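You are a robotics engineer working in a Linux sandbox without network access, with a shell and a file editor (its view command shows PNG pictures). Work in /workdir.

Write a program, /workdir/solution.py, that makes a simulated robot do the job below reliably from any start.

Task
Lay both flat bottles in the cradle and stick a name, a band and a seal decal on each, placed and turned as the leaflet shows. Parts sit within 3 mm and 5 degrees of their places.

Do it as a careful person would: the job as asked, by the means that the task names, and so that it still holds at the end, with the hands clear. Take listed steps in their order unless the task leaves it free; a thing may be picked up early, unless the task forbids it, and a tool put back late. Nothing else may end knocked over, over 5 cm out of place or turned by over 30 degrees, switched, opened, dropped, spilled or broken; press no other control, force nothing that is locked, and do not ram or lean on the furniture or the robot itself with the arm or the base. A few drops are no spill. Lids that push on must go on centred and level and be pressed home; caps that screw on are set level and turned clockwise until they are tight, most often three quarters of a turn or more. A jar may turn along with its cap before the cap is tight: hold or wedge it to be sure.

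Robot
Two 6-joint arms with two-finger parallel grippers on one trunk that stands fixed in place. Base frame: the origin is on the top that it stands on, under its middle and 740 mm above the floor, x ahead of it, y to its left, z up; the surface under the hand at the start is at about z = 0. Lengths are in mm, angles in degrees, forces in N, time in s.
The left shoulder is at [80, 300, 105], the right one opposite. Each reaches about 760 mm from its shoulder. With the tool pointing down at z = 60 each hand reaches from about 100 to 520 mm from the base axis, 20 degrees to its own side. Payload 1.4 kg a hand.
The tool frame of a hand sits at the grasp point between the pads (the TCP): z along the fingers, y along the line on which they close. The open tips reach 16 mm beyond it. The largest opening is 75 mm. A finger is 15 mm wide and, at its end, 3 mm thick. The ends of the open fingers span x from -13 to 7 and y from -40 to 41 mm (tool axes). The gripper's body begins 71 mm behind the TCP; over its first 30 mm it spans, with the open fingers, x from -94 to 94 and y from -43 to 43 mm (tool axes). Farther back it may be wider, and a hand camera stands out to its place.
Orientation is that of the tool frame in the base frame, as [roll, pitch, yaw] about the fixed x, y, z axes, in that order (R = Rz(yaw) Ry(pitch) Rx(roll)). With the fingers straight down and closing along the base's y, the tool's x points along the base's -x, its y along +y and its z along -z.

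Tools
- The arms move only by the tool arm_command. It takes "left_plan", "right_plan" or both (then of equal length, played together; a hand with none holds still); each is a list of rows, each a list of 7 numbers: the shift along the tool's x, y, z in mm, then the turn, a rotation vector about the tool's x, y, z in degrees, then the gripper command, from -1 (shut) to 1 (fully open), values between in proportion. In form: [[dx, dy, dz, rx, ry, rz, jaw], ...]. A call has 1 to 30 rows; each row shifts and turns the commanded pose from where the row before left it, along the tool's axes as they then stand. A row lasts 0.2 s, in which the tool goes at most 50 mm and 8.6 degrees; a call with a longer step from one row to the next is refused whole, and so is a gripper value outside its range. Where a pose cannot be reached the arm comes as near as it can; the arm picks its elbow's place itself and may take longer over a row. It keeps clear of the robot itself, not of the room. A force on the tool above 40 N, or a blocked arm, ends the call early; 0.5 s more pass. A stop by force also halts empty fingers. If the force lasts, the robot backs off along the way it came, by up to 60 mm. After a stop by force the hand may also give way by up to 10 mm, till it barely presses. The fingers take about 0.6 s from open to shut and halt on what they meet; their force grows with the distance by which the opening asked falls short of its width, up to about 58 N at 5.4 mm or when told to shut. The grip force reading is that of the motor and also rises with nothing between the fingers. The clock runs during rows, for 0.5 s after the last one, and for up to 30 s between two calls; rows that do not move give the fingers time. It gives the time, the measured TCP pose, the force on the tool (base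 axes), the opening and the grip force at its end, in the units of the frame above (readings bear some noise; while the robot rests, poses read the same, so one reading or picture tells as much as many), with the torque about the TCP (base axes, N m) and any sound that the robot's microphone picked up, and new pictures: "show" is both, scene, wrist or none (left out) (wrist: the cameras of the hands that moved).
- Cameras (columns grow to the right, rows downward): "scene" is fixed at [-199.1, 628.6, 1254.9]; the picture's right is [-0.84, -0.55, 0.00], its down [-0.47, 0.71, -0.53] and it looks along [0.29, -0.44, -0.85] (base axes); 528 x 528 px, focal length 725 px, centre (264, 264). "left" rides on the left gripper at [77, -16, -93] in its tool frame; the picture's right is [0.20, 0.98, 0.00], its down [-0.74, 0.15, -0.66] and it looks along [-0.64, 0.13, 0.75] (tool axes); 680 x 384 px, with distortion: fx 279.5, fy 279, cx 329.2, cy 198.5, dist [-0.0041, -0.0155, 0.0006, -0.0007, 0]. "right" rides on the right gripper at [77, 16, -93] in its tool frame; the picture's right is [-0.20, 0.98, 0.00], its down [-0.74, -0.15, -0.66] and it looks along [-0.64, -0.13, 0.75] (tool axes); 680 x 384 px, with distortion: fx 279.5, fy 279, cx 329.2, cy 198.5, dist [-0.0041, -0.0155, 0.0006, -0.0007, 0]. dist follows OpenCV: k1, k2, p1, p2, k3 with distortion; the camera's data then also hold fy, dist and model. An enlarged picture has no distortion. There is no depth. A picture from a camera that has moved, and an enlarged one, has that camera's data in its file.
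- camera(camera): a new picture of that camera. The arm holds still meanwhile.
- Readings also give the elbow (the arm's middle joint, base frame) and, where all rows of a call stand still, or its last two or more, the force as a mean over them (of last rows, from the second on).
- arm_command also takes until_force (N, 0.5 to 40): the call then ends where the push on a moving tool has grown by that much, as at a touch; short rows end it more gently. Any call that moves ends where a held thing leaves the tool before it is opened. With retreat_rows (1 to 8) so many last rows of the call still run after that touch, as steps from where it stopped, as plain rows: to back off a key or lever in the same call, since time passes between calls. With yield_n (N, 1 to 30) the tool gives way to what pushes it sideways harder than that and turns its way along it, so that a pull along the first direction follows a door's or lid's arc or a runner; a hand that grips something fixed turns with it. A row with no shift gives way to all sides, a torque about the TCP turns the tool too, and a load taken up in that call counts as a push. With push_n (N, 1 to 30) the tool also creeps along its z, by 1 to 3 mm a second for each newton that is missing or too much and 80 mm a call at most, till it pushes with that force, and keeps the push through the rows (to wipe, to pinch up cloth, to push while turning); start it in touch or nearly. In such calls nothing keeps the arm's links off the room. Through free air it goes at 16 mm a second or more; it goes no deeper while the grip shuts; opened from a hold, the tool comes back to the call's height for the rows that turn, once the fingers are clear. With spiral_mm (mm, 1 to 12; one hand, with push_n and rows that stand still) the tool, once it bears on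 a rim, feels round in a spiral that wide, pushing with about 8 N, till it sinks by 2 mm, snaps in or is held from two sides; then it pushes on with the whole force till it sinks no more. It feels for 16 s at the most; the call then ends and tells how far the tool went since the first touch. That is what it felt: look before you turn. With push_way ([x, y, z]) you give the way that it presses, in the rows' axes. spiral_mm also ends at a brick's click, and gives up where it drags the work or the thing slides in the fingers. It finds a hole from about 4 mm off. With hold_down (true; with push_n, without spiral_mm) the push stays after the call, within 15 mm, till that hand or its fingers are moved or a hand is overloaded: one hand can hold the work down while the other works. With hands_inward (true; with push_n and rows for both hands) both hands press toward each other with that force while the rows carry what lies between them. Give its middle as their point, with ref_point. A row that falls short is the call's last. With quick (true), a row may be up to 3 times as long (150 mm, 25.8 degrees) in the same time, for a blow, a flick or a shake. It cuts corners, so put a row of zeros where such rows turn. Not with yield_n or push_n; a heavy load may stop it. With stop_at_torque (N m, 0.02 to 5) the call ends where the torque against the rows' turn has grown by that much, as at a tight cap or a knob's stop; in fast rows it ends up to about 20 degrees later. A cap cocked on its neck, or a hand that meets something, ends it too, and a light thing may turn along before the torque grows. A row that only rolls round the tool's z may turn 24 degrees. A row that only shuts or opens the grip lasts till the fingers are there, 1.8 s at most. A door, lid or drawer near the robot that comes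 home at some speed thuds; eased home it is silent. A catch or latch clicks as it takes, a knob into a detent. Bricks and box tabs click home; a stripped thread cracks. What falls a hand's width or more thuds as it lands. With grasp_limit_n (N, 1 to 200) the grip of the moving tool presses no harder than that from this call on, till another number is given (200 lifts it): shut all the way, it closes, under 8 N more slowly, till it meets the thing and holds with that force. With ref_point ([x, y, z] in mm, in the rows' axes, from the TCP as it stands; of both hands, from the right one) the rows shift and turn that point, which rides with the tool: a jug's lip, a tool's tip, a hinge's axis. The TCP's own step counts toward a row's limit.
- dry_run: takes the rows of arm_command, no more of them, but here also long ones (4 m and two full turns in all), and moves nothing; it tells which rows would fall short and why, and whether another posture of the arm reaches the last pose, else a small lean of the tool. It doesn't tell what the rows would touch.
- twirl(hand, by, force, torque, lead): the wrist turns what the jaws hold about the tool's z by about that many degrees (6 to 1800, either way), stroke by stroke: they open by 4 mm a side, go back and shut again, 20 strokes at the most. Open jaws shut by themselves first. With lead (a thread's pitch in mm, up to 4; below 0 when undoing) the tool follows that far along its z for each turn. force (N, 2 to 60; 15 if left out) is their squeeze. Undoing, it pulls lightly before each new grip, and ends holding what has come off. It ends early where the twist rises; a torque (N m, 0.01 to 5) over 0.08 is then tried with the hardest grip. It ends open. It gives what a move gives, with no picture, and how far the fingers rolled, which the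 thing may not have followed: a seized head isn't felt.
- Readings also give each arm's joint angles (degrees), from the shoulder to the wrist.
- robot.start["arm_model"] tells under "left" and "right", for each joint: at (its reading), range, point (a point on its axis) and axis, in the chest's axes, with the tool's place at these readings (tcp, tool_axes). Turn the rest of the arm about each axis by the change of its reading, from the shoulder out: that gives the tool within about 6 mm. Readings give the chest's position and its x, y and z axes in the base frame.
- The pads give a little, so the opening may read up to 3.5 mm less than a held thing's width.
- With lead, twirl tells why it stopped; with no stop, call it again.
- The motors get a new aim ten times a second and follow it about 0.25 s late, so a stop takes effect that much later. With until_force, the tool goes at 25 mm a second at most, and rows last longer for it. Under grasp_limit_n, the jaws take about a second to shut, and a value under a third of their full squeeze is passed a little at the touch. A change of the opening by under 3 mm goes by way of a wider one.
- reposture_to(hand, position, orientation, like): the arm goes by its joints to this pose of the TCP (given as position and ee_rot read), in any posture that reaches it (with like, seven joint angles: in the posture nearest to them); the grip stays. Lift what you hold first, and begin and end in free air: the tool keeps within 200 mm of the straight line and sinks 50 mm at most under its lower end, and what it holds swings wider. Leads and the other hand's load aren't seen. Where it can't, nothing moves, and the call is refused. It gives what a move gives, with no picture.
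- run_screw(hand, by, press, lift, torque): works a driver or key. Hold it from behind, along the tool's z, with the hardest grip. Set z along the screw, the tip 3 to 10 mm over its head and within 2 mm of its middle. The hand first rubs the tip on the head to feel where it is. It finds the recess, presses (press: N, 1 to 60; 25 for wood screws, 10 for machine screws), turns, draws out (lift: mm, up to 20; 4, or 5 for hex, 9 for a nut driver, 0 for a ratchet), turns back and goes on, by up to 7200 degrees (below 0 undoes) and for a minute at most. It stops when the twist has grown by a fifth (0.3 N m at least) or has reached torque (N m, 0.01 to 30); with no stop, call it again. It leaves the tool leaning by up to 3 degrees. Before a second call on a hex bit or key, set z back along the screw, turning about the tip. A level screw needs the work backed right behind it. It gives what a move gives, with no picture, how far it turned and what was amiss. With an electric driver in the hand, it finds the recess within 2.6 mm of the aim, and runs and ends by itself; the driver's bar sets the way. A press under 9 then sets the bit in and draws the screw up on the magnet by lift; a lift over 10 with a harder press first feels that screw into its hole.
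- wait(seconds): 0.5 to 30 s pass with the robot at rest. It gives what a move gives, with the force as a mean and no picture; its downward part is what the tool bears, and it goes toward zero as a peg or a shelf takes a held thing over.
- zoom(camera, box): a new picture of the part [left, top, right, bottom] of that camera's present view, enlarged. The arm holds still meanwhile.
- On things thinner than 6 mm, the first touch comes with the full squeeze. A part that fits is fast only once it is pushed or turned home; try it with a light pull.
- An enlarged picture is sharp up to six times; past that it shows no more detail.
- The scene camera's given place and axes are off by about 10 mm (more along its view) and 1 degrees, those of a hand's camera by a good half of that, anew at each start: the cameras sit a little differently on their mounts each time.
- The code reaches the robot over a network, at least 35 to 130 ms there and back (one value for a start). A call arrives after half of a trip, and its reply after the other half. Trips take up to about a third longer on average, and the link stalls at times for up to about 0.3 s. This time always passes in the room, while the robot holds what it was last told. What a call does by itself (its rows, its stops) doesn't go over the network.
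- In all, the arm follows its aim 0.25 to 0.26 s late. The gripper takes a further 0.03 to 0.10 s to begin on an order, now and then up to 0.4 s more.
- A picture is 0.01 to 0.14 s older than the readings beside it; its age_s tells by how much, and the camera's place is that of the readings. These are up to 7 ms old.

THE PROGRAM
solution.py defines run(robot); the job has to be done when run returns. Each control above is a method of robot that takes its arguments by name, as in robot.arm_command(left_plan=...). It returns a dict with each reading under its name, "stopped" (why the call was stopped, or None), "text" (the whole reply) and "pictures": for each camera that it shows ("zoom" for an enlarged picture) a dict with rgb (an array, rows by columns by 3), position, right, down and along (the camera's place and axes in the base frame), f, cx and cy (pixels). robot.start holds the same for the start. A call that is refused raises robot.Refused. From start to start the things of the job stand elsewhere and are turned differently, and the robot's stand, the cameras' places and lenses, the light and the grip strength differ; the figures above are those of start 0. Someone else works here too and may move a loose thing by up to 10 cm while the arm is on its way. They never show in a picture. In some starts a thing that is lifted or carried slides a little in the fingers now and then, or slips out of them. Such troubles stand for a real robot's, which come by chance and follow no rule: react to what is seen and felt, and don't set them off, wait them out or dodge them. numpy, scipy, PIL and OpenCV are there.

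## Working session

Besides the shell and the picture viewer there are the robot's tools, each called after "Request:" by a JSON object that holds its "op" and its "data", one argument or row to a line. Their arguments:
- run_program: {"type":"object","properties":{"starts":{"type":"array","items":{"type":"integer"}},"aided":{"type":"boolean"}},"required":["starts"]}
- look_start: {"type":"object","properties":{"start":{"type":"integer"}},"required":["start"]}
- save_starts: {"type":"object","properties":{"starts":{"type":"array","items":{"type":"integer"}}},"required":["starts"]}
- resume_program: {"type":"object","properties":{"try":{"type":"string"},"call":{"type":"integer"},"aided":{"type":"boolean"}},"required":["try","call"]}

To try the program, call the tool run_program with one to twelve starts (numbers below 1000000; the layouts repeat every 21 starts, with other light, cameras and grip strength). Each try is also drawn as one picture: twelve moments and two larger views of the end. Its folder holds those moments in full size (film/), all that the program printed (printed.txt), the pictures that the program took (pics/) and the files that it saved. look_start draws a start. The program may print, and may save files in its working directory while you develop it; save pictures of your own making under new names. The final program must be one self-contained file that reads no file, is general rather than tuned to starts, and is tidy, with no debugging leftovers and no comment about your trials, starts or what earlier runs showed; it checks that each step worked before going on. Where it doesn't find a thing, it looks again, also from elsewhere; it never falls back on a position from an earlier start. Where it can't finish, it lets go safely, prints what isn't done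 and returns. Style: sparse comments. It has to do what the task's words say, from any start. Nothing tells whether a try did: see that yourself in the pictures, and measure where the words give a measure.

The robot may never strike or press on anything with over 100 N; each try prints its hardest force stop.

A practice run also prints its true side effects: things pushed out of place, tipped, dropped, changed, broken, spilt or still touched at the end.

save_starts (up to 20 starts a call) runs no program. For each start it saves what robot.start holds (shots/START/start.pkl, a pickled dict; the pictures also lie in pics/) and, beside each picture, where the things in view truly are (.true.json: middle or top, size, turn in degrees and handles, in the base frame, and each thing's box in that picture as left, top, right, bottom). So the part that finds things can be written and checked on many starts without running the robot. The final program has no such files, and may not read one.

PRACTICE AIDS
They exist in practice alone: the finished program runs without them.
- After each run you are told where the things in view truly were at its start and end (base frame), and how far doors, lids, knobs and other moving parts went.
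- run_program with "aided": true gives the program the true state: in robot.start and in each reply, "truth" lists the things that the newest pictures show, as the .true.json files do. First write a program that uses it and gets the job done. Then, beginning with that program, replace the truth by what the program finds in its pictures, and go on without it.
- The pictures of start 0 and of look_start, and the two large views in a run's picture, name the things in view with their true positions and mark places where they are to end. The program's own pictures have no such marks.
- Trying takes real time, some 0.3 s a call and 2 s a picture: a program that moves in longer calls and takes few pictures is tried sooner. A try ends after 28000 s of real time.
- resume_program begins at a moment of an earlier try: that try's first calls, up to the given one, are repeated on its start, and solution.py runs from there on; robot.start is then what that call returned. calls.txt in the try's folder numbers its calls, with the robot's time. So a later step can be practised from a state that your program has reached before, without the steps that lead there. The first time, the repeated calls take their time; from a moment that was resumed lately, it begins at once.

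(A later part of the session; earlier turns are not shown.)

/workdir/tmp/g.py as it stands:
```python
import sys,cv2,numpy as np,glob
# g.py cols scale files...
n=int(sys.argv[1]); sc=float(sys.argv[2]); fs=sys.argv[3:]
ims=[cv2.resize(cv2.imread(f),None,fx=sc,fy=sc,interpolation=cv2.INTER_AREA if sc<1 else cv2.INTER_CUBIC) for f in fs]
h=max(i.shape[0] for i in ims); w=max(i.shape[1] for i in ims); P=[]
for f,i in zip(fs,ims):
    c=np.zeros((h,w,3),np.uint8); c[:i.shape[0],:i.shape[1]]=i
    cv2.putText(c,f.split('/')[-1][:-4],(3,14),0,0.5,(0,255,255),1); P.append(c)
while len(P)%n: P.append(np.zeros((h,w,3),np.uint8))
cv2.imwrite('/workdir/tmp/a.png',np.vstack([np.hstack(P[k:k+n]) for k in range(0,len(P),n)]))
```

View /workdir/tmp/a.png

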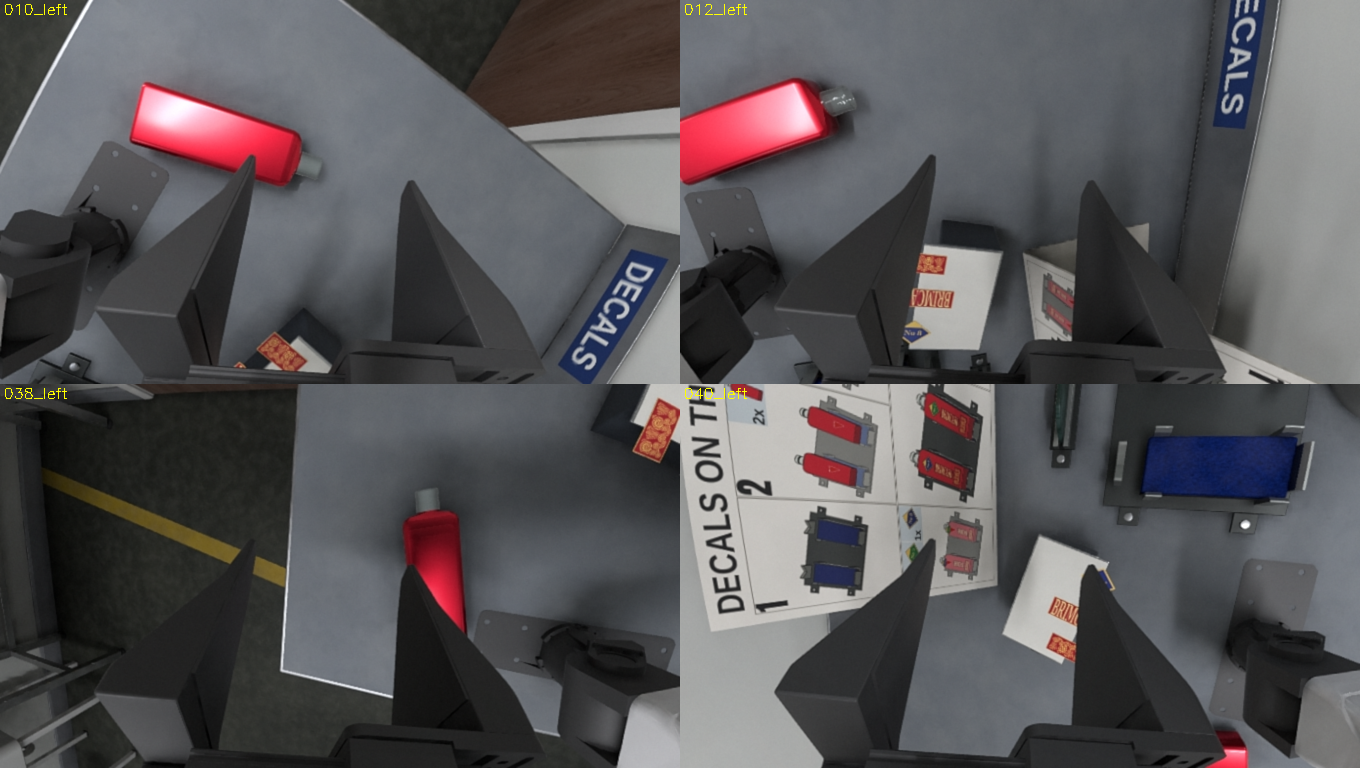

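```bash
cd /workdir && cat dev/things.py dev/edge.py; python tmp/g.py 3 0.66 runs/135_start111/pics/0{43,46,49,51,54,56,59}_left.png runs/135_start111/ov/014.jpg
```

```text
# ---------------------------------------------------------------- the things of the job (mm, in their own frames)

Solid = namedtuple("Solid", "key corners colour least cut", defaults=[-1e9])
Decal = namedtuple("Decal", "length width on_feeder along turn flap steepest")

CRADLE = ("cradle",)
THINGS = [CRADLE] + [(kind, side) for kind in ("feeder", "bottle") for side in SIDE]
BED_Y, BED_Z, SEAT_X, SEAT_Z, BOTTLE_TOP = 68.0, 24.0, 3.2, 26.0, 34.0
LINER_Z, FEEDER_EDGE = 75.0, -40.7
DECALS = {"name": Decal(60.0, 22.0, (-32.5, 3.0), -21.0, 0.0, 20.0, 70),
          "band": Decal(44.0, 22.0, (-38.5, 44.0), -67.0, -90.0, 14.7, 55),
          "seal": Decal(38.0, 32.0, (-38.5, -42.0), 30.0, -90.0, 12.7, 55)}
FINGER = np.array([(5, 0, 16), (5, 1.8, 16), (-7, 2, 16), (-7, 0, 16),
                   (7, 0, -6), (7, 5.1, -6), (-19.4, 5.8, -6), (-19.4, -1.3, -6)])
# cuts across the bottle's body: place along it, half width, half height, radius of the corners
BOTTLE_CUTS = [(-87, 25.4, 13.7, 4.5), (-86, 28.1, 16.3, 6.2), (-84, 28.6, 17, 6.8), (51.3, 28.6, 17, 6.8),
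               (55, 26.8, 16, 4), (59.7, 21.5, 14.8, 4), (61, 14.3, 13.9, 4)]


def bottle_shape(cuts=BOTTLE_CUTS):
    turns = np.radians([0, 30, 60, 90])
    return np.array([(x, s * (w - r + r * math.cos(a)), 17 + t * (h - r + r * math.sin(a)))
                     for x, w, h, r in cuts for a in turns for s in (1, -1) for t in (1, -1)])


BOTTLE = bottle_shape()
HEEL_STOP = box(np.eye(4), (-92, -24, -2), (-87.3, 24, 17))  # behind a seated bottle, whose red it mirrors


def decal_shape(kind):
    a, b = DECALS[kind].length / 2, DECALS[kind].width / 2
    return np.array([(a, 0, 0), (0, b, 0), (-a, 0, 0), (0, -b, 0)]) if kind == "seal" else block(-a, a, -b, b, 0)


def finger_solids(hand, gap):
    return [Solid(("fingers", hand), (FINGER + (0, gap / 2, 0)) * (1, s, 1), "dark", 10, -3.0) for s in (1, -1)]


def cradle_solids(free):
    beds = [Solid(CRADLE, block(-82.4, 51.6, -29.2, 29.2, 18, BED_Z) + (0, SIDE[s] * BED_Y, 0), "blue", 10) for s in free]
    return beds + [Solid(CRADLE, block(-96, 92.2, -112.1, 112.1, 0, 4), "dark", 12)]


def feeder_solids(key, stock):
    return [Solid(key, block(FEEDER_EDGE, 38.6, -64, 64, LINER_Z), "white", 25)] + [
        Solid(key, apply(T, decal_shape(kind)), "warm", 20) for kind, T in stock if kind != "seal"]


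def screens_of(key):
    """Boxes just inside a thing, which hide what lies behind it."""
    here = np.eye(4)
    if key[0] == "feeder":
        return [box(here, (-38, -63, 0), (37, 63, 73))]
    if key[0] != "cradle":
        return [box(here, (-85, -26, 2), (50, 26, 32))]
    guides = [box(here, (x - 9, y - 4, 0), (x + 9, y + 4, 42)) for x in (40, -72) for y in (102, 34, -34, -102)]
    return guides + [box(here, (-92, y - 23, 0), (-85, y + 23, 42)) for y in (BED_Y, -BED_Y)]


# ---------------------------------------------------------------- finding things in a plan view

CELL = 3.0
PLAN = np.stack(np.meshgrid(np.arange(-30, 600, CELL), np.arange(-660, 660, CELL), indexing="ij"), -1)


def plan_view(view, camera, z):
    """How much each cell of a level plane looks red, blue, white or warm: 0 to 1, and where it is in sight."""
    Q = apply(inv(camera), np.dstack([PLAN, np.full(PLAN.shape[:2], z)]))
    uv = view.pixel(Q)
    seen = view.inside(uv) & ((Q[..., :2] ** 2).sum(2) < 2.4 * Q[..., 2] ** 2) & (Q[..., 2] > 0)
    seen &= sample(view.mask, uv) < 0.5
    r, g, b = np.moveaxis(sample(cv2.GaussianBlur(view.rgb.astype(np.float32), (0, 0), 0.9), uv), 2, 0)
    pale = np.minimum(np.minimum(r, g), b)
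    near = seen & (PLAN[..., 0] < 380) & (np.abs(PLAN[..., 1]) < 540) & (np.maximum(r, b) < 1.6 * pale)
    table = np.percentile(pale[near], 55) if near.sum() > 200 else 110.0
    looks = {"red": ((r - np.maximum(g, b)) / (r + 20) - 0.22) / 0.15,
             "blue": ((b - np.maximum(r, g)) / (b + 15) - 0.2) / 0.15,
             "white": (pale / table - 1.15) / 0.25, "warm": ((r - b) / (r + 20) - 0.2) / 0.15}
    return {name: np.clip(v, 0, 1).astype(np.float32) for name, v in looks.items()}, seen


def pattern(kind, stock=()):
    """Level of a thing's top, and rectangles (x0, x1, y0, y1) that must (+) or must not (-) have a look."""
    if kind == "bottle":
        return 24.0, [("red", -1, (-97, 71, -40, 40)), ("red", 1, (-87, 61, -30, 30))]
    if kind == "cradle":
        return BED_Z, [("blue", w, (-82 - e, 52 + e, y - 29 - e, y + 29 + e)) for y in (BED_Y, -BED_Y)
                       for w, e in ((-1, 10), (1, 0))]
    if kind == "leaflet":
        return 2.0, [("white", -1, (-24, 12, -240, 240)), ("white", 1, (0, 18, -210, 210))]
    parts = [("white", -1, (-51, 49, -74, 74)), ("white", 1, (-41, 39, -64, 64))]
    for kind, T in stock:
        corners = apply(T, decal_shape(kind) * (0.5 if kind == "seal" else 1))
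        bounds = (corners[:, 0].min(), corners[:, 0].max(), corners[:, 1].min(), corners[:, 1].max())
        parts += [("white", -2, bounds)] if kind == "seal" else [("white", 0, bounds), ("warm", 2, bounds)]
    return LINER_Z, parts


def best_match(plans, parts, yaws, region):
    """Place (x, y, yaw) where the pattern fits best, and how well, from 0 to 1 for a whole and flawless one."""
    n = int(max(math.hypot(max(map(abs, r[:2])), max(map(abs, r[2:]))) for *_, r in parts) / CELL) + 1
    u, v = np.meshgrid(*[np.arange(-n, n + 1) * CELL] * 2, indexing="ij")
    count = np.maximum(sum(seen for _, seen in plans), 1)
    signs = {name: (sum((2 * looks[name] - 1) * seen for looks, seen in plans) / count).astype(np.float32)
             for name, *_ in parts}
    best = (-1.0, None)
    for yaw in yaws:
        c, s = math.cos(math.radians(yaw)), math.sin(math.radians(yaw))
        x, y = c * u + s * v, c * v - s * u
        kernels = {name: np.zeros(u.shape, np.float32) for name in signs}
        for name, weight, (x0, x1, y0, y1) in parts:
            kernels[name][(x >= x0) & (x <= x1) & (y >= y0) & (y <= y1)] = weight
        score = sum(cv2.filter2D(signs[name], -1, k, borderType=cv2.BORDER_CONSTANT) for name, k in kernels.items())
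        score = np.where(region, score, -1e9) / sum(np.abs(k).sum() for k in kernels.values())
        i = np.unravel_index(np.argmax(score), score.shape)
        best = max(best, (float(score[i]), (*PLAN[i], yaw)), key=lambda b: b[0])
    return best


def colour_map(view, name):
    """A picture in which things of the named colour are high."""
    if name not in view.maps:
        r, g, b = np.moveaxis(view.rgb.astype(np.float32), 2, 0)
        view.maps[name] = cv2.GaussianBlur({
            "blue": lambda: b - 0.5 * (r + g),
            "red": lambda: 150 * (r - 0.5 * (g + b)) / (r + 60),
            "warm": lambda: r - b,
            "gold": lambda: np.minimum(r, g) - b,
            "white": lambda: np.minimum(np.minimum(r, g), b),
            "dark": lambda: -(r + g + b) / 3,
        }[name](), (0, 0), 0.6)
    return view.maps[name]


def colour_slope(view, name, blur):
    """Gradient of a colour map, scaled so that a step edge gives its height."""
    if (name, blur) not in view.maps:
        smooth = cv2.GaussianBlur(colour_map(view, name), (0, 0), blur)
        view.maps[name, blur] = np.dstack(np.gradient(smooth)[::-1]) * np.float32(2.5 * blur + 1)
    return view.maps[name, blur]


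def block(x0, x1, y0, y1, z0, z1=None):
    zs = (z0,) if z1 is None else (z0, z1)
    return np.array([(x, y, z) for z in zs for x, y in ((x0, y0), (x1, y0), (x1, y1), (x0, y1))], float)


def outline(view, T, corners, spacing=4.0):
    """Points on the silhouette of a convex solid, with their outward normals in the picture."""
    P, none = apply(T, corners), (np.zeros((0, 3)), np.zeros((0, 2)))
    if P[:, 2].min() < 8:
        return none
    xy = P[:, :2] / P[:, 2:]
    i = cv2.convexHull(xy.astype(np.float32), returnPoints=False).ravel()
    j = np.roll(i, -1)
    run = np.r_[0, np.cumsum(np.linalg.norm(xy[j] - xy[i], axis=1) * view.f[0])]
    at = np.arange(spacing / 2, run[-1], max(spacing, run[-1] / 400))
    if len(at) < 3:
        return none
    k = np.searchsorted(run, at) - 1
    i, j, s = i[k], j[k], (at - run[k]) / (run[k + 1] - run[k])
    t = (s * P[i, 2] / (s * P[i, 2] + (1 - s) * P[j, 2]))[:, None]
    Q = P[i] + (P[j] - P[i]) * t
    uv = view.pixel(Q)
    d = view.pixel(Q + (P[j] - P[i]) * 1e-3) - uv
    normal = np.c_[d[:, 1], -d[:, 0]] / (np.linalg.norm(d, axis=1)[:, None] + 1e-12)
    keep = view.inside(uv, 3) & ((Q[:, :2] ** 2).sum(1) < 2.4 * Q[:, 2] ** 2)
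    return (corners[i] + (corners[j] - corners[i]) * t)[keep], normal[keep]


def behind_boxes(Q, boxes):
    """Which points lie behind one of the boxes; all in the camera's frame."""
    out = np.zeros(len(Q), bool)
    for T, half in boxes:
        a, d = -T[:3, 3] @ T[:3, :3], Q @ T[:3, :3]
        d = np.where(np.abs(d) < 1e-9, 1e-9, d)
        t0, t1 = (-half - a) / d, (half - a) / d
        enter, leave = np.minimum(t0, t1).max(1), np.maximum(t0, t1).min(1)
        out |= (enter < leave) & (leave > 0) & (enter < 1 - 1.5 / np.linalg.norm(d, axis=1))
    return out


def behind_balls(Q, balls):
    t = np.clip(Q @ balls[:, :3].T / (Q ** 2).sum(1)[:, None], 0, 1)
    return (np.linalg.norm(Q[:, None] * t[..., None] - balls[:, :3], axis=2) < balls[:, 3]).any(1)


def find_edges(img, uv, normal, reach, least):
    """Offsets along the normals to where the picture falls most steeply, with how steeply."""
    steps = np.arange(-reach - 2, reach + 2.01, 0.5)
    along = np.c_[-normal[:, 1], normal[:, 0]]
    line = uv[:, None] + normal[:, None] * steps[None, :, None]
    profile = sum(sample(img, line + along[:, None] * k) for k in (-1, 0, 1)) / 3
    fall = (profile[:, :-4] - profile[:, 4:] + profile[:, 1:-3] - profile[:, 3:-1]) / 1.5
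    steps = steps[2:-2]
    peak = (fall[:, 1:-1] >= fall[:, :-2]) & (fall[:, 1:-1] >= fall[:, 2:])
    k = np.argmax(fall[:, 1:-1] * peak * np.exp(-0.7 * (steps[1:-1] / reach) ** 2), axis=1) + 1
    n = np.arange(len(uv))
    a, b, c = fall[n, k - 1], fall[n, k], fall[n, k + 1]
    offset = steps[k] + 0.25 * np.clip((a - c) / np.minimum(a - 2 * b + c, -1e-6), -1, 1)
    return offset, np.where(peak[n, k - 1] & (b > least), b, 0.0)


BLADE = np.array([(7, 0, 16), (7, 3, 16), (-6, 0, 16), (-6, 3, 16), (8, 0, -66), (8, 19, -66), (-60, 0, -50),
                  (-88, 0, -66), (-88, 19, -66)], float)


def finger_mask(view, mount, gap, pad=3.0):
    """Where the hand's own fingers and rail stand in its picture."""
    mask = np.zeros(view.rgb.shape[:2], np.uint8)
    parts = [(BLADE + (0, gap / 2, 0)) * (1, s, 1) for s in (1, -1)]
    for corners in parts + [block(-90, 10, -gap / 2 - 22, gap / 2 + 22, -80, -62)]:
        P = apply(inv(mount), corners)
        uv = P[:, :2] / np.maximum(P[:, 2:], 5) * view.f + view.c
        cv2.fillConvexPoly(mask, cv2.convexHull(np.clip(uv, -9000, 9000).astype(np.int32)), 1)
    size = 2 * int(pad * view.f[0] / 130) + 1
    return cv2.dilate(mask, np.ones((size, size), np.uint8)).astype(np.float32)
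```

View /workdir/tmp/a.png

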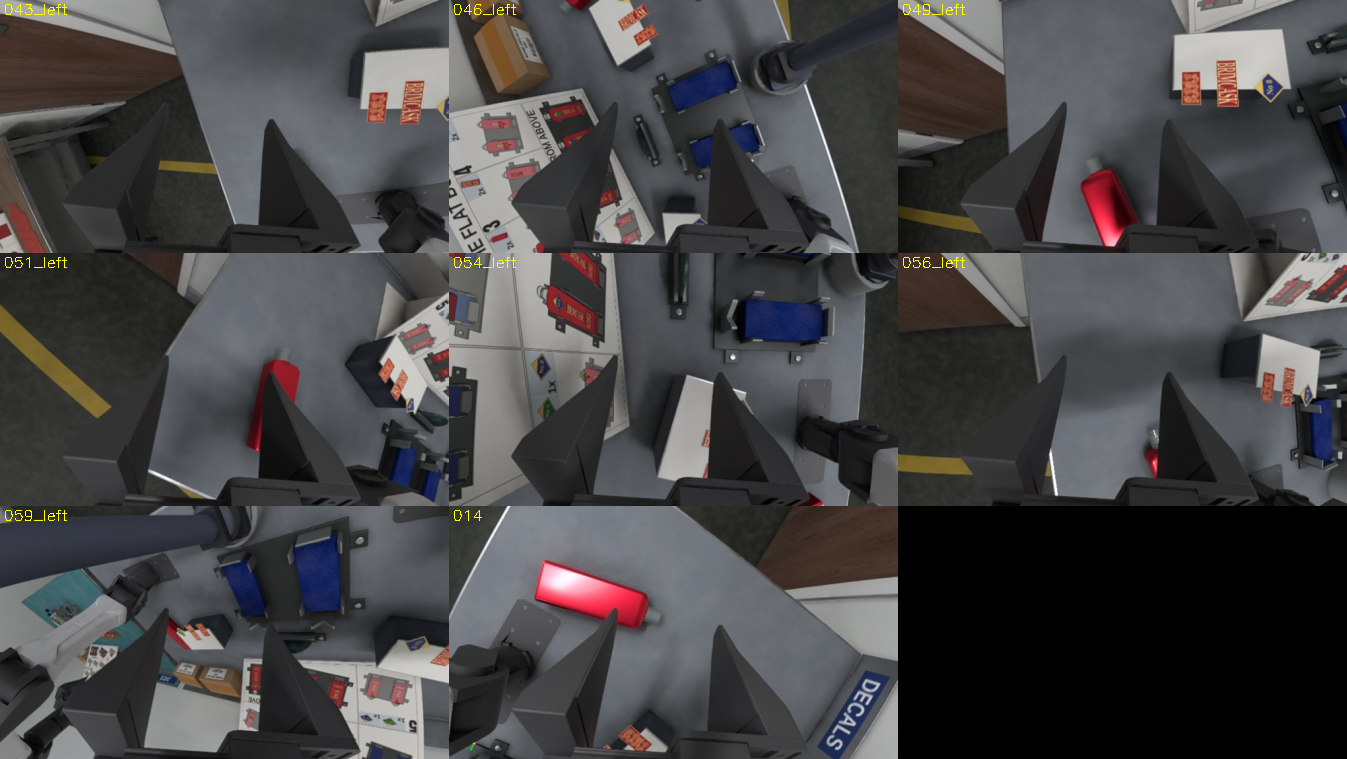

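```bash
cd /workdir && cat dev/plan.py
```

```text
# ---------------------------------------------------------------- choosing grips

Pinch = namedtuple("Pinch", "hand flip skew pick lay")
Grasp = namedtuple("Grasp", "hand flip lean along")
PARK = np.array([-50, -15, 85, 70, 90, 0.0])
HOVER, BITE, ABOVE = 42.0, 13.5, 1.2
IDEAL_PITCH = (48, 41)  # of the fingers, for laying a decal and for picking it
FINGER_EDGES = np.array([(x, y, z) for z in range(16, -36, -6) for y in (0, 2 + (16 - z) * 0.17)
                         for x in (6, -7 - (16 - z) * 0.6 - max(-6 - z, 0) * 0.3)])


def patch(T, a, b, z=30.0):
    return apply(T, [(i * a, j * b, z) for i in np.linspace(-1, 1, 5) for j in np.linspace(-1, 1, 5)])


def parked_balls(hand):
    return arm_balls(hand, PARK, hand_balls(hand, 75))


def finger_points(gap):
    return np.concatenate([(FINGER_EDGES + (0, gap / 2, 0)) * (1, s, 1) for s in (1, -1)])


def pinch_pose(frame, pinch, pitch, x, z, gap):
    """Tool pose with the lower finger's tip at (x, z) of a frame whose x runs along the decal, away from the hand."""
    R = rot("y", pitch) @ np.array([[0, 0, 1], [1, 0, 0], [0, 1, 0]]) @ rot("y", pinch.skew) @ rot("z", 180 * pinch.flip)
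    return frame @ pose(R, (x, 0, z) + rot("y", pitch)[:, 2] * gap / 2 - R @ TIP)


def all_pinches(decal):
    """Each way to pinch a decal, its pitches still open, and what it costs in itself."""
    return [(0.35 * abs(skew) + 3 * (h != decal[1]), Pinch(h, flip, skew, 0, 0))
            for h, flip, skew in itertools.product(SIDE, (0, 1), range(-45, 46, 15))]


def fold_frame(T, kind):
    """From a decal's middle to the line along which its pinched flap folds up."""
    return T @ pose(None, (DECALS[kind].flap - DECALS[kind].length / 2, 0, 0))


def ray(pitch):
    return np.array([-math.cos(math.radians(pitch)), math.sin(math.radians(pitch))])


def pinch_depth(kind, pitch, skew):
    """Opening for the scoop, and how far the flap's end reaches past the middle of the fingertips."""
    flap, (back, up), corner = DECALS[kind].flap, ray(pitch), 6 * abs(math.sin(math.radians(skew)))
    wanted = np.clip(((2 - BITE) * back - 2) / up - corner, 7, min(9, 0.62 * flap))
    depth = min(wanted, flap - 3.5 - corner, (-2 * flap * math.sin(math.radians(pitch - 10)) * back - 2) / up - corner)
    return ((depth + corner) * up + 2) / -back, depth


def scoop_path(kind, pitch, skew):
    """Openings, and places of the lower fingertip from behind the flap's end until the flap is ready to be pinched.

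    The jaws shut in bites, each from the last place, since one long stroke would shove the decal along. They meet
    a little above the fold, so that they lift it instead of driving it into the liner."""
    flap, (least, depth) = DECALS[kind].flap, pinch_depth(kind, pitch, skew)
    bites, cos = math.ceil(least / BITE), -ray(pitch)[0]
    gaps = np.linspace(min(bites * BITE, least + 3.5 / cos), 0, bites + 1)
    raised = max(pitch - math.degrees(math.asin(min((gaps[-2] / 2 - ABOVE) / flap, 1))), 8)
    way = [flap * ray(raised * t) - depth * ray(pitch) for t in np.linspace(0, 1, 4)]
    way[0] -= (2.5, 0.6 * (gaps[0] - least) * cos)
    return gaps, [way[0] - (4, 0), *way]


def peel_path(kind, pitch, tip):
    """Places of the fingertips as they roll a pinched decal off the liner and lift it clear."""
    rest = DECALS[kind].length - DECALS[kind].flap
    arc = [tip + ((1, 0) + ray(pitch * t)) * (0.4 * rest, rest) for t in (0.25, 0.5, 0.75, 1)]
    return arc + [arc[-1] + (0, 15)]


def fold_path(kind, pitch, stand, drag=6.0):
    """Places of the fingertips from where the held decal lies flat up to where only its far end touches.

    From the third on, the decal is too steep for its glue to take, and its far end lies up to `drag` farther on."""
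    third, way = DECALS[kind].flap, [stand * ray(pitch)]
    for far, share in zip((0, *np.linspace(18, pitch, 4)), (0, 0, 0.25, 0.6, 1)):
        way.append((2 * third + share * drag, 0) + third * (ray(far) + ray((pitch + 2 * far) / 3)) + way[0])
    return way


def dab_pose(place, R, spot, z=0.0):
    """The shut fingertips' lowest part stands over a spot of a decal."""
    tips = np.r_[FINGER[:4], FINGER[:4] * (1, -1, 1)] @ R.T
    lowest = tips[tips[:, 2] < tips[:, 2].min() + 1].mean(0)
    return pose(R, apply(place, (*spot, z)) - lowest)


def pin_spot(kind):
    return 0.9 * DECALS[kind].flap, 0


def standoff(T):
    return shifted(T @ pose(None, (0, 0, -40)), z=12)


def skim_height(pitch, skew):
    """Height of the lower fingertip's inner edge as the finger just clears a surface."""
    back, up = ray(pitch)
    return 0.3 - 2 * back + 6 * abs(math.sin(math.radians(skew))) * up


class Planner(Eyes):
    """Knows the room and chooses how to hold things."""

    def boxes(self, without=None):
        thing, here, out = self.belief.thing, np.eye(4), []
        out.append(box(here, (480, -700, 0), (700, 700, 72)))
        if self.leaflet is None:
            out.append(box(pose(rot("y", 27), (345, 0, 0)), (0, -420, -20), (100, 420, 300)))
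        else:
            out.append(box(self.leaflet @ pose(rot("y", 27)), (0, -214, -20), (100, 214, 300)))
        if any(key not in self.belief.known and key != without for key in THINGS):
            out.append(box(here, (60, -600, 0), (480, 600, 78)))
        for key in self.things():
            if key == CRADLE:
                out.append(box(thing(key), (-96, -112, 0), (92, 112, BED_Z)))
                out.append(box(thing(key), (138, -60, 0), (162, 60, 56)))
                out += [box(thing(key), (x0, -112, 0), (x1, 112, 44)) for x0, x1 in ((-93, -62), (30, 80))]
            elif key == without:
                continue
            elif key[0] == "feeder":
                out.append(box(thing(key), (FEEDER_EDGE, -66, 0), (41, 66, LINER_Z)))
                out += [box(self.on_feeder(decal), (-DECALS[decal[0]].length / 2, -11, -1), (0, 11, 0.5))
                        for decal, (side, _) in self.slots.items() if side == key[1] and decal != without]
            else:
                out.append(box(thing(key), (-87, -29, 0), (87, 29, BOTTLE_TOP)))
        return out

    def space(self, h, gap=None, without=None, other=None):
        tool = hand_balls(h, self.gap[h] if gap is None else gap)
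        if h in self.holding:
            tool, without = np.r_[self.holding[h][1], tool], self.holding[h][0]
        other = self.body(OTHER[h]) + (0, 0, 0, 22) if other is None else other
        B = self.belief
        return Space(h, self.boxes(without), other, tool, B.base(h, B.x), B.bias(self.stance(h), B.x))

    def on_feeder(self, decal):
        side, T = self.slots[decal]
        return self.belief.thing(("feeder", side)) @ T

    def on_bottle(self, decal):
        d = DECALS[decal[0]]
        return self.belief.thing(("bottle", decal[1])) @ flat_pose(d.along, 0, d.turn, BOTTLE_TOP + 0.15)

    def strain(self, h, steps, without=None, other=None):
        """How awkward the worst of some (pose, gap) is for the arm: 0 if easy, None if out of the question."""
        other, worst, spaces = parked_balls(OTHER[h]) if other is None else other, 0.0, {}
        qs = [self.belief.joints(h, T) for T, _ in steps]
        if min(map(joint_room, qs)) < 1.8:
            return None
        for q, (T, gap) in zip(qs, steps):
            if gap not in spaces:
                spaces[gap] = self.space(h, gap, without, other)
            room, robot = spaces[gap].room_gaps(q)[:-N_TIP].min(), spaces[gap].robot_gaps(q).min()
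            fingers = spaces[gap].distance(apply(T, finger_points(gap))).min()
            if room < 6 or robot < 5 or fingers < 0.4:
                return None
            cramped = max(28 - robot, 0) + 10 * max(11 - robot, 0)
            worst = max(worst, max(20 - room, 0) + cramped + 2 * max(8 - joint_room(q), 0))
        return worst

    def pitch_cost(self, decal, pinch, place, picking, pitch, limit=np.inf):
        """How awkward it is to take a decal from a place, or to lay it there, at a pitch; infinite beyond the limit."""
        kind, flap, (gap, depth) = decal[0], DECALS[decal[0]].flap, pinch_depth(decal[0], pitch, pinch.skew)
        price, stand = 0.02 * (pitch - IDEAL_PITCH[picking]) ** 2, flap - pinch_depth(kind, 50, pinch.skew)[1]
        flat = stand * ray(pitch)
        if picking:
            way = scoop_path(kind, pitch, pinch.skew)[1]
            tips = [(tip, gap) for tip in (way[0] + 22 * ray(pitch), way[0], way[1], way[-1])]
            tips += [(flat, 0), (peel_path(kind, pitch, flat)[-1], 0)]
            price += 4 * max(6 - depth - 3 * abs(math.sin(math.radians(pinch.skew))), 0) ** 2
            price += 15 * (pitch == DECALS[kind].steepest)
        else:
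            skim = (-flap - 4, skim_height(pitch, pinch.skew))
            tips = [(flat, 0), (fold_path(kind, pitch, stand)[-1] + (0, 20), 0), (skim, 12)]
        if price >= limit or picking and depth <= 1:
            return np.inf
        steps = [(pinch_pose(fold_frame(place, kind), pinch, pitch, *tip, gap), gap) for tip, gap in tips]
        strain = self.strain(pinch.hand, steps, decal)
        return np.inf if strain is None else price + strain

    def best_pitch(self, decal, pinch, place, picking, limit=np.inf):
        best, steepest = (limit, None), DECALS[decal[0]].steepest if picking else 90
        for pitch in sorted(range(30, steepest + 1, 5), key=lambda p: abs(p - IDEAL_PITCH[picking])):
            cost = self.pitch_cost(decal, pinch, place, picking, pitch, best[0])
            if cost < best[0]:
                best = cost, pitch
        return best

    def supposing(self, key, T, question, *arguments):
        """The answer to a question if a thing stood at T."""
        i = self.belief.at[key]
        kept, self.belief.x[i] = self.belief.x[i], (*T[:2, 3], yaw_of(T))
        answer = question(*arguments)
        self.belief.x[i] = kept
        return answer

    def ways_to_lay(self, decal):
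        """Pinches that would do at the bottle with the decal's feeder out of the way, and the least they cost."""
        options, feeder = [], ("feeder", self.slots[decal][0])
        for extra, pinch in all_pinches(decal):
            cost, pitch = self.supposing(feeder, flat_pose(-999, 0, 0), self.best_pitch, decal, pinch,
                                         self.on_bottle(decal), False)
            if pitch is not None:
                options.append((cost + extra, extra, pinch))
        return sorted(options)

    def choose_pinch(self, decal, lays, limit=np.inf):
        best = (limit, None)
        for least, extra, pinch in lays:
            cost, pick = self.best_pitch(decal, pinch, self.on_feeder(decal), True, best[0] - least)
            if pick is not None:
                more, lay = self.best_pitch(decal, pinch, self.on_bottle(decal), False, best[0] - cost - extra)
                if lay is not None:
                    best = cost + more + extra, pinch._replace(pick=pick, lay=lay)
        return best

    def ways_to_carry(self, decal, goal, failed):
        """All pinches that take a decal from its feeder to a place, each with its cost, the best first."""
        options = []
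        for extra, pinch in all_pinches(decal):
            cost, pick = self.best_pitch(decal, pinch, self.on_feeder(decal), True)
            cost += extra + 25 * failed.count(pinch[:3])
            for lay in range(35, 91, 5) if pick else ():
                options.append((cost + self.pitch_cost(decal, pinch, goal, False, lay), pinch._replace(pick=pick, lay=lay)))
        return sorted(option for option in options if option[0] < np.inf)

    def grasp_pose(self, bottle, grasp):
        R = rot("y", 180 + grasp.lean) @ rot("z", 180 * grasp.flip)
        return bottle @ pose(R, (grasp.along, 0, 22.5))

    def grasp_strain(self, key, bottle, grasp):
        T = self.grasp_pose(bottle, grasp)
        return self.strain(grasp.hand, [(T, 75), (shifted(T, z=HOVER), 75)], key)

    def choose_grasp(self, key, goal, failed):
        options = []
        for h, flip, lean, along in itertools.product(SIDE, (0, 1), range(-36, 37, 9), (-10, -30, 8, -45, 16)):
            grasp = Grasp(h, flip, lean, along)
            cost = 0.25 * abs(lean) + 0.5 * abs(along + 10) + 4 * flip + 3 * (h != key[1])
            cost += sum(max(0, 12 - abs(g.lean - lean) / 3 - abs(g.along - along) / 3) for g in failed if g[:2] == grasp[:2])
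            for place in (self.belief.thing(key), goal):
                strain = self.grasp_strain(key, place, grasp)
                if strain is None:
                    break
                cost += strain
            else:
                options.append((cost, grasp))
        if not options:
            raise Trouble("no grasp fits")
        note("grasp", min(options))
        return min(options)[1]

    def viewpoint(self, h, points, dist, steep=50, away=(), busy=()):
        """Joints from which the hand's camera has the points in sight, if possible not from the places `away`.

        The other arm is parked or else `busy`, filling these sets of balls in turn; the picture is due at the first."""
        mount, lens, middle, options = self.belief.mount(h), self.lens[h], points.mean(0), []
        mask, now, rng = finger_mask(lens, mount, self.gap[h], 4), self.q(h), self.rng
        for _ in range(6000 if busy else 3000):
            tilt, far = rng.uniform(0, steep), rng.uniform(0.85, 1.5 if busy else 1.3)
            D = rot("z", rng.uniform(0, 360)) @ rot("y", 180 - tilt)
            R = D @ rot("z", rng.uniform(0, 360)) @ rot("x", rng.uniform(-25, 8)) @ rot("y", rng.uniform(-22, 22))
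            C = pose(R, middle - D[:, 2] * far * dist)
            q = inverse(h, C @ inv(mount))
            if joint_room(q) > 4:
                uv = lens.pixel(apply(inv(C), points))
                seen = lens.inside(uv, 12) & (sample(mask, uv) < 0.5)
                if busy:
                    seen &= ~behind_balls(points - C[:3, 3], busy[0] - (*C[:3, 3], 0))
                crowd = sum(max(0.0, 1 - np.linalg.norm(C[:3, 3] - p) / (0.6 * dist)) for p in away)
                folded = max(abs(q[4] - 90) - 50, 0) + max(q[2] - 140, 0) + max(-q[1] - 30, 0)
                effort = 0.7 * tilt + 0.1 * np.abs(q - now).max() + 40 * abs(far - 1) + 80 * crowd + folded
                options.append(((400 if busy else 150) * (1 - seen.mean()) + effort, C))
        space = self.space(h, other=np.concatenate(busy or [parked_balls(OTHER[h])]) + (0, 0, 0, 25))
        for cost, C in sorted(options, key=lambda o: o[0]):
            q = self.belief.joints(h, C @ inv(mount))
            if joint_room(q) > 3 and space.clearance(q) > 24:
                return cost, h, q
        return np.inf, h, None

    def lookout(self, decal, h, poses, away):
        """Joints from which the free hand sees the bottle and the decal's far part while hand h lays it."""
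        d, tool = DECALS[decal[0]], hand_balls(h, 6)
        busy = [arm_balls(h, self.belief.joints(h, T), tool) for T in poses]
        part = patch(self.on_bottle(decal) @ pose(None, (d.flap / 2 + 4, 0, 0)), d.flap - 4, 11, 0)
        return self.viewpoint(OTHER[h], np.r_[part, part, self.extent(("bottle", decal[1]))], 200, 55, away, busy)

    def extent(self, key):
        size = {"cradle": (85, 100, BED_Z), "feeder": (55, 66, LINER_Z), "bottle": (92, 34, BOTTLE_TOP)}[key[0]]
        return patch(self.belief.thing(key), *size)
```

```bash
cd /workdir && cat dev/feeders.py
```

```text
# ---------------------------------------------------------------- the feeders

Hold = namedtuple("Hold", "hand end tilt")
Push = namedtuple("Push", "hand spot")
HOLDS = [Hold(h, end, tilt) for tilt in (55, 65, 45) for h in SIDE for end in (1, -1)]
FEEDER_FOOT = np.array([(x, y, 0) for x in np.linspace(-25, 39, 5) for y in np.linspace(-65, 65, 9)])
FEEDER_BRIM = np.array([(-62, y, 0) for y in (-45, -20, 5, 30, 55)] + [(-41, -66, 0), (-41, 66, 0)])
POSTS = np.array([(0, 0, 0, 45), (60, 300, 0, 55), (60, -300, 0, 55)])
# spots on a feeder's plain walls, their x pointing into it
WALL_SPOTS = [flat_pose(39.5, y, 180, 22) for y in (-47, 47)] + [
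    flat_pose(x, 65 * end, -90 * end, 22) for x in (-13, 7, 27) for end in (1, -1)]
MOST_LAG = np.array([6, 6, 6, 22, 22, 14])


def hold_pose(feeder, hold, out=0.0, back=0.0):
    """The fingers reach round one end of a feeder's body, under the plate that juts out over it."""
    depth, tilt = 34 - 0.3 * hold.tilt, math.radians(hold.tilt)
    height = min(40, 65 - (depth + 1) * math.tan(tilt) - 7 / math.cos(tilt))
    R = rot("z", -90 * hold.end) @ rot("y", 90 + hold.tilt) @ rot("z", 180)
    return feeder @ pose(R, (7, hold.end * (65 - depth + out), height) - R @ (TIP + (0, 0, back)))


def astray(T, home):
    """How far a thing is from its home, as a share of what still counts as in its place."""
    return max(np.divide(apart(T, home), (50, 30)))


def stages(start, goal):
    n = int(max(np.divide(apart(start, goal), (15, 8)))) + 1
    return [between(start, goal, k / n) for k in range(n + 1)]


def pushed(start, spot, mm):
    """Places through which a feeder goes as a fingertip pushes square on its wall at a spot."""
    places, way = [start], spot[:3, 0]
    turn = np.cross(spot[:3, 3] - (7, 0, 0), way)[2] / (63 + 23 * abs(way[1])) ** 2
    for _ in range(int(mm / 8)):
        places.append(places[-1] @ flat_pose(*8 * way[:2], math.degrees(8 * turn)))
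    return places


class Mover(Loader):
    """Slides a feeder to where its decals are in reach, and back again."""

    def __init__(self, robot):
        super().__init__(robot)
        self.homes, self.failed, self.feeble = {}, [], []

    def floor_gap(self, key, T):
        """How far a feeder at T keeps from all else on the table."""
        thing = self.belief.thing
        plots = [(thing(CRADLE), (-96, -112), (92, 112)), (thing(CRADLE), (135, -73), (165, 73))]
        plots += [(thing(CRADLE), (x - 13, -136), (x + 13, 136)) for x in (-60, 60)]
        plots += [(flat_pose(60, 300 * s, 0), (-40, -102), (40, 102)) for s in (1, -1)]
        plots.append((flat_pose(345, 0, 0), (0, -420), (300, 420)) if self.leaflet is None
                     else (self.leaflet, (-10, -218), (300, 218)))
        sizes = {"feeder": ((-62, -66), (41, 66)), "bottle": ((-87, -29), (87, 29))}
        plots += [(thing(other), *sizes[other[0]]) for other in self.things() if other not in (key, CRADLE)]
        gaps = [ball_gaps(np.c_[apply(T, FEEDER_BRIM), FEEDER_BRIM[:, 2]], POSTS).min()]
        for frame, low, high in plots:
            p = apply(inv(frame) @ T, FEEDER_FOOT)[:, :2]
            gaps.append(np.linalg.norm(np.maximum(np.maximum(low - p, p - high), 0), axis=1).min())
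        return min(gaps)

    def free_way(self, key, places):
        need = np.clip(self.floor_gap(key, places[0]) - 3, 0.5, 6)
        return all(self.floor_gap(key, T) > need for T in places[:0:-1])

    def choose_hold(self, key, places, limit, holds=HOLDS):
        """The least awkward hold in which a hand can take a feeder through the places, and its cost."""
        best = (limit, None)
        for hold in holds:
            steps = [(hold_pose(T, hold, *off), 75) for T in places for off in ((0, 0), (10, 40))]
            strain = self.strain(hold.hand, steps, key) if best[0] > 0 and self.failed.count((key, hold)) < 2 else None
            if strain is not None and strain < best[0]:
                best = strain, hold
        return best

    def lead(self, h, T, tries):
        """Drives a loaded arm to a true pose by leading it the more the farther it stays behind."""
        for _ in range(tries):
            q, miss = self.q(h), tip_error(self.tool(h), T)
            note("   lead", miss.round(1), (self.cmd[h] - q).round(1), self.reply[h + "_ft_force"])
            if np.linalg.norm(miss[:3]) < 4 and abs(miss[5]) < 3:
                break
            lag = np.clip(self.cmd[h] - q + np.clip(self.belief.joints(h, T) - q, -5, 5), -MOST_LAG, MOST_LAG)
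            if not self.follow(h, [self.cmd[h], np.clip(q + lag, LIMITS[:, 0] + 1, LIMITS[:, 1] - 1)], 6):
                raise Trouble("the feeder doesn't slide")

    def close_in(self, h, key, gap, poses):
        """Goes through tool poses given in a feeder's frame, with a look before each."""
        self.park(OTHER[h])
        self.grip(h, gap)
        self.travel_to(h, self.belief.thing(key) @ poses[0])
        if not self.expect(h, key):
            raise Trouble("the feeder can't be made out")
        self.reach(h, self.belief.thing(key) @ poses[0], 4, 1.5, 3)
        for k in range(1, len(poses)):
            feeder = self.belief.thing(key)
            try:
                self.expect(h, key)
                if self.reach(h, self.belief.thing(key) @ poses[k], 4, 1.5, 3) > 5:
                    raise Trouble("the hand doesn't get to the feeder")
            except Trouble:
                self.glide(h, [feeder @ T for T in poses[k - 1::-1]], 5)
                raise
        self.homes.setdefault(key, self.belief.thing(key))

    def relax(self, h, key, grip):
        """Takes the load off the hand, and takes the feeder to have come along with it."""
        self.ease(h)
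        T = self.tool(h) @ inv(grip)
        self.belief.set(key, (5, 5, 5), (*T[:2, 3], yaw_of(T)))
        note("  conveyed", self.belief.x[self.belief.at[key]], truth(self, "feeder"))

    def drag(self, key, hold, goal):
        """The arm bends under the load, so the hand is led on a little beyond each place."""
        h, poses = hold.hand, [hold_pose(np.eye(4), hold, *off) for off in ((10, 40), (10, 0), (0, 0))]
        self.close_in(h, key, 75, poses)
        start, grip = self.belief.thing(key), poses[2]
        try:
            self.grip(h, 0, grasp_limit_n=200)
            if not 60 < self.opening(h) < 71:
                raise Trouble("the feeder wasn't grasped")
            grip = inv(start) @ self.tool(h)
            way = [T @ grip for T in stages(start, goal)]
            run = (way[-1] - way[0])[:3, 3]
            for T in way[1:]:
                self.lead(h, shifted(T, *run * 4 / max(np.linalg.norm(run), 10) + (0, 0, 3)), 5 if T is way[-1] else 2)
        finally:
            self.relax(h, key, grip)
            self.grip(h, 75)
            self.glide(h, [self.tool(h) @ inv(poses[2]) @ T for T in poses[1::-1]], 5)

    def nudge(self, key, push, mm, poses):
        """Pushes square on the wall, ever harder until the feeder slides."""
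        h, spot, newtons, gone = push.hand, WALL_SPOTS[push.spot], 2.5, 0.0
        self.close_in(h, key, 0, poses[:2])
        places, flex = pushed(self.belief.thing(key), spot, mm), 2 + 7 * self.feeble.count((key, push))
        tips = np.array([apply(T @ poses[2], TIP)[:2] for T in places])
        run = tips[-1] - tips[0]
        try:
            for n in range(22):
                tip = apply(self.tool(h), TIP)[:2]
                k = int(np.argmin(np.linalg.norm(tips - tip, axis=1)))
                before, gone = gone, (tip - tips[0]) @ run / np.linalg.norm(run)
                note("   push", n, round(gone), k, (tip - tips[k]).round(), newtons, self.reply[h + "_ft_force"], tip_error(self.tool(h), places[k] @ poses[2])[2:].round(1))
                if gone > np.linalg.norm(run) + flex - 3 or np.linalg.norm(tip - tips[k]) > 18 + flex:
                    break
                newtons = min(newtons + 1.5 * (gone - before < 3), 21)
                force = newtons * (places[k] @ spot)[:3, 0]
                q = self.belief.joints(h, shifted(places[k] @ poses[2], *tip - tips[k]))
                if not self.follow(h, [self.cmd[h], bearing(h, q, force)], 6):
                    raise Trouble("the feeder doesn't slide")
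        finally:
            self.relax(h, key, poses[2])
            self.glide(h, [self.tool(h) @ inv(poses[2]) @ T for T in poses[1::-1]], 5)

    def slide(self, step, key, how, *arguments):
        """Drags or pushes a feeder, finds it anew, and notes the ways that don't move it."""
        before, tried = self.belief.thing(key), []
        try:
            step(key, how, *arguments)
            tried.append((key, how))
        except Trouble as trouble:
            note("TROUBLE", trouble)
            self.free_hands()
        view = self.look_at(self.extent(key), 240, steep=40)
        self.belief.forget(key)
        self.scan(view, [key])
        self.locate(key)
        note("slid", how, np.array(apart(before, self.belief.thing(key))), self.belief.x[self.belief.at[key]], truth(self, "feeder"))
        if sum(apart(before, self.belief.thing(key))) < 7:
            self.failed.append((key, how))
            self.feeble += tried

    def choose_touch(self, key, spot, places):
        """A hand, and its poses in the feeder's frame on the way to pushing at a spot."""
        options = []
        for h, lean, roll, tilt in itertools.product(SIDE, (0, 20, -20), (0, 90, -90, 45, -45), (14, 22)):
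            R = rot("x", lean) @ rot("y", 180 - tilt) @ rot("z", 180 + roll)
            poses = [spot @ pose(R, off - R @ TIP) for off in ((-26, 0, 62), (-12, 0, 0), (-4, 0, 0))]
            strains = [self.supposing(key, T, self.strain, h, [(T @ P, 0) for P in poses[:2]]) for T in places]
            if None not in strains and max(strains) < 14:
                options.append((max(strains) + 0.2 * abs(lean), len(options), h, poses))
        return min(options)[2:] if options else None

    def choose_push(self, key, reach):
        """How to push a feeder that stands too near an arm's foot toward where that arm can get hold of it."""
        start, hold, goals = self.belief.thing(key), Hold(key[1], SIDE[key[1]], 60), []
        for x, y, yaw in itertools.product(range(-45, 46, 15), range(-60, 61, 15), range(-48, 13, 12)):
            T = flat_pose(start[0, 3] + x, start[1, 3] + y, yaw * hold.end)
            if self.floor_gap(key, T) > 6 and self.choose_hold(key, [T], 7, [hold])[1]:
                goals.append((*T[:2, 3], yaw_of(T)))
        spots = [n for n, spot in enumerate(WALL_SPOTS) if self.choose_touch(key, spot, [start])
                 and sum(self.failed.count((key, Push(h, n))) for h in SIDE) < 3]

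        def rest(plan):
            T = plan[-1][0][-1]
            return np.linalg.norm((np.array(goals) - (*T[:2, 3], yaw_of(T))) * (1, 1, 1.5), axis=1).min()

        def cost(plan):
            tight = sum(max(15 - self.floor_gap(key, places[-1]), 0) for places, *_ in plan)
            return max(rest(plan), 8) + sum(2 + len(places) / 2 for places, *_ in plan) + tight / 3

        def longer(plan):
            T = plan[-1][0][-1] if plan else start
            ways = [(pushed(T, WALL_SPOTS[n], mm + 8), n, mm) for n in spots for mm in (8, 16, 24, 32)]
            return [plan + [(places[:-1], n, mm)] for places, n, mm in ways if self.free_way(key, places)]

        plans, beam = [], [[]]
        for _ in range(3 if goals else 0):
            beam = sorted((more for plan in beam for more in longer(plan)), key=cost)[:10]
            plans += [plan for plan in beam if rest(plan) < reach]
        for (places, n, mm), *_ in sorted(plans, key=cost):
            touch = self.choose_touch(key, WALL_SPOTS[n], places[-1:] + [start])
            if touch:
                note("nudge", touch[0], WALL_SPOTS[n][:2, 3], mm, places[-1][:2, 3], yaw_of(places[-1]))
                return Push(touch[0], n), mm, touch[1]
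        return None

    def effort(self, lays, limit):
        """What it costs to take the decals from their feeder to the bottle; infinite beyond the limit."""
        total = sum(ways[0][0] for ways in lays.values())
        for decal, ways in lays.items():
            cost, pinch = self.choose_pinch(decal, ways, limit - total + ways[0][0])
            if pinch is None:
                return np.inf
            total += cost - ways[0][0]
        return total

    def better_place(self, key, lays, limit, strain):
        start, goals, best = self.belief.thing(key), [], (limit, None, None)
        for x, y, yaw in itertools.product(range(210, 345, 20), range(-75, 76, 25), range(-36, 37, 12)):
            goal = flat_pose(x, start[1, 3] + y, yaw)
            goals.append((np.dot(apart(start, goal), (0.08, 0.12)), goal))
        for price, goal in sorted(goals, key=lambda g: g[0]):
            places = stages(start, goal)
            if self.floor_gap(key, goal) > 12:
                cost = price + self.supposing(key, goal, self.effort, lays, best[0] - price)
                if cost < best[0] and self.free_way(key, places):
                    hold = self.choose_hold(key, [start, between(start, goal, 0.5), goal], strain)[1]
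                    misses = [shifted(goal, x, y) for x in (-10, 10) for y in (-10, 10)]
                    cost += 0.6 * self.choose_hold(key, misses, 50)[0] if hold else np.inf
                    if cost < best[0]:
                        best = cost, hold, goal
        note("better place", best[0], best[1], best[2] is not None and (best[2][:2, 3], yaw_of(best[2])))
        return best[1:]

    def present(self, side):
        """Slides a feeder to a better place if its decals are out of reach or hard to get at."""
        key = ("feeder", side)
        lays = {decal: self.ways_to_lay(decal) for decal, (feeder, _) in self.slots.items() if feeder == side}
        if not all(lays.values()):
            raise Trouble("no hand can reach the bottle")
        self.locate(key)
        for _ in range(10):
            effort = self.effort(lays, 300)
            strain, hold = self.choose_hold(key, [self.belief.thing(key)], 70)
            note("effort", side, effort, strain, self.belief.x[self.belief.at[key]])
            push = strain > 15 and effort > 170 and self.choose_push(key, effort / 12)
            if push:
                self.slide(self.nudge, key, *push)
                continue
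            if hold:
                hold, goal = self.better_place(key, lays, min(effort - 30 - 4 * strain, 250), strain + 12)
            if hold is None:
                return
            self.slide(self.drag, key, hold, goal)

    def put_back(self, key):
        """Slides a feeder back to where it stood, or as near to that as a hand can hold it. Tells if it is near."""
        home = self.homes[key]
        goals = [shifted(home @ flat_pose(0, 0, turn), x, y) for x in range(-30, 31, 6) for y in range(-30, 31, 10)
                 for turn in range(-20, 21, 5)]
        goals.sort(key=lambda T: astray(T, home) + 0.01 * sum(apart(T, home)))
        self.locate(key)
        for left in range(5, -1, -1):
            start = self.belief.thing(key)
            note("astray", key, astray(start, home))
            if astray(start, home) < 0.3 or not left:
                break
            least = self.choose_hold(key, [start], 50)[0]
            for limit, goal in itertools.product((4, 16) if astray(start, home) > 0.7 else (4,), goals):
                if astray(goal, home) < min(astray(start, home) - 0.15, 0.7):
                    hold = self.choose_hold(key, [start, between(start, goal, 0.5), goal], least + limit)[1]
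                    if hold and self.free_way(key, stages(start, goal)):
                        self.slide(self.drag, key, hold, goal)
                        break
            else:
                break
        return astray(start, home) < 0.9
```

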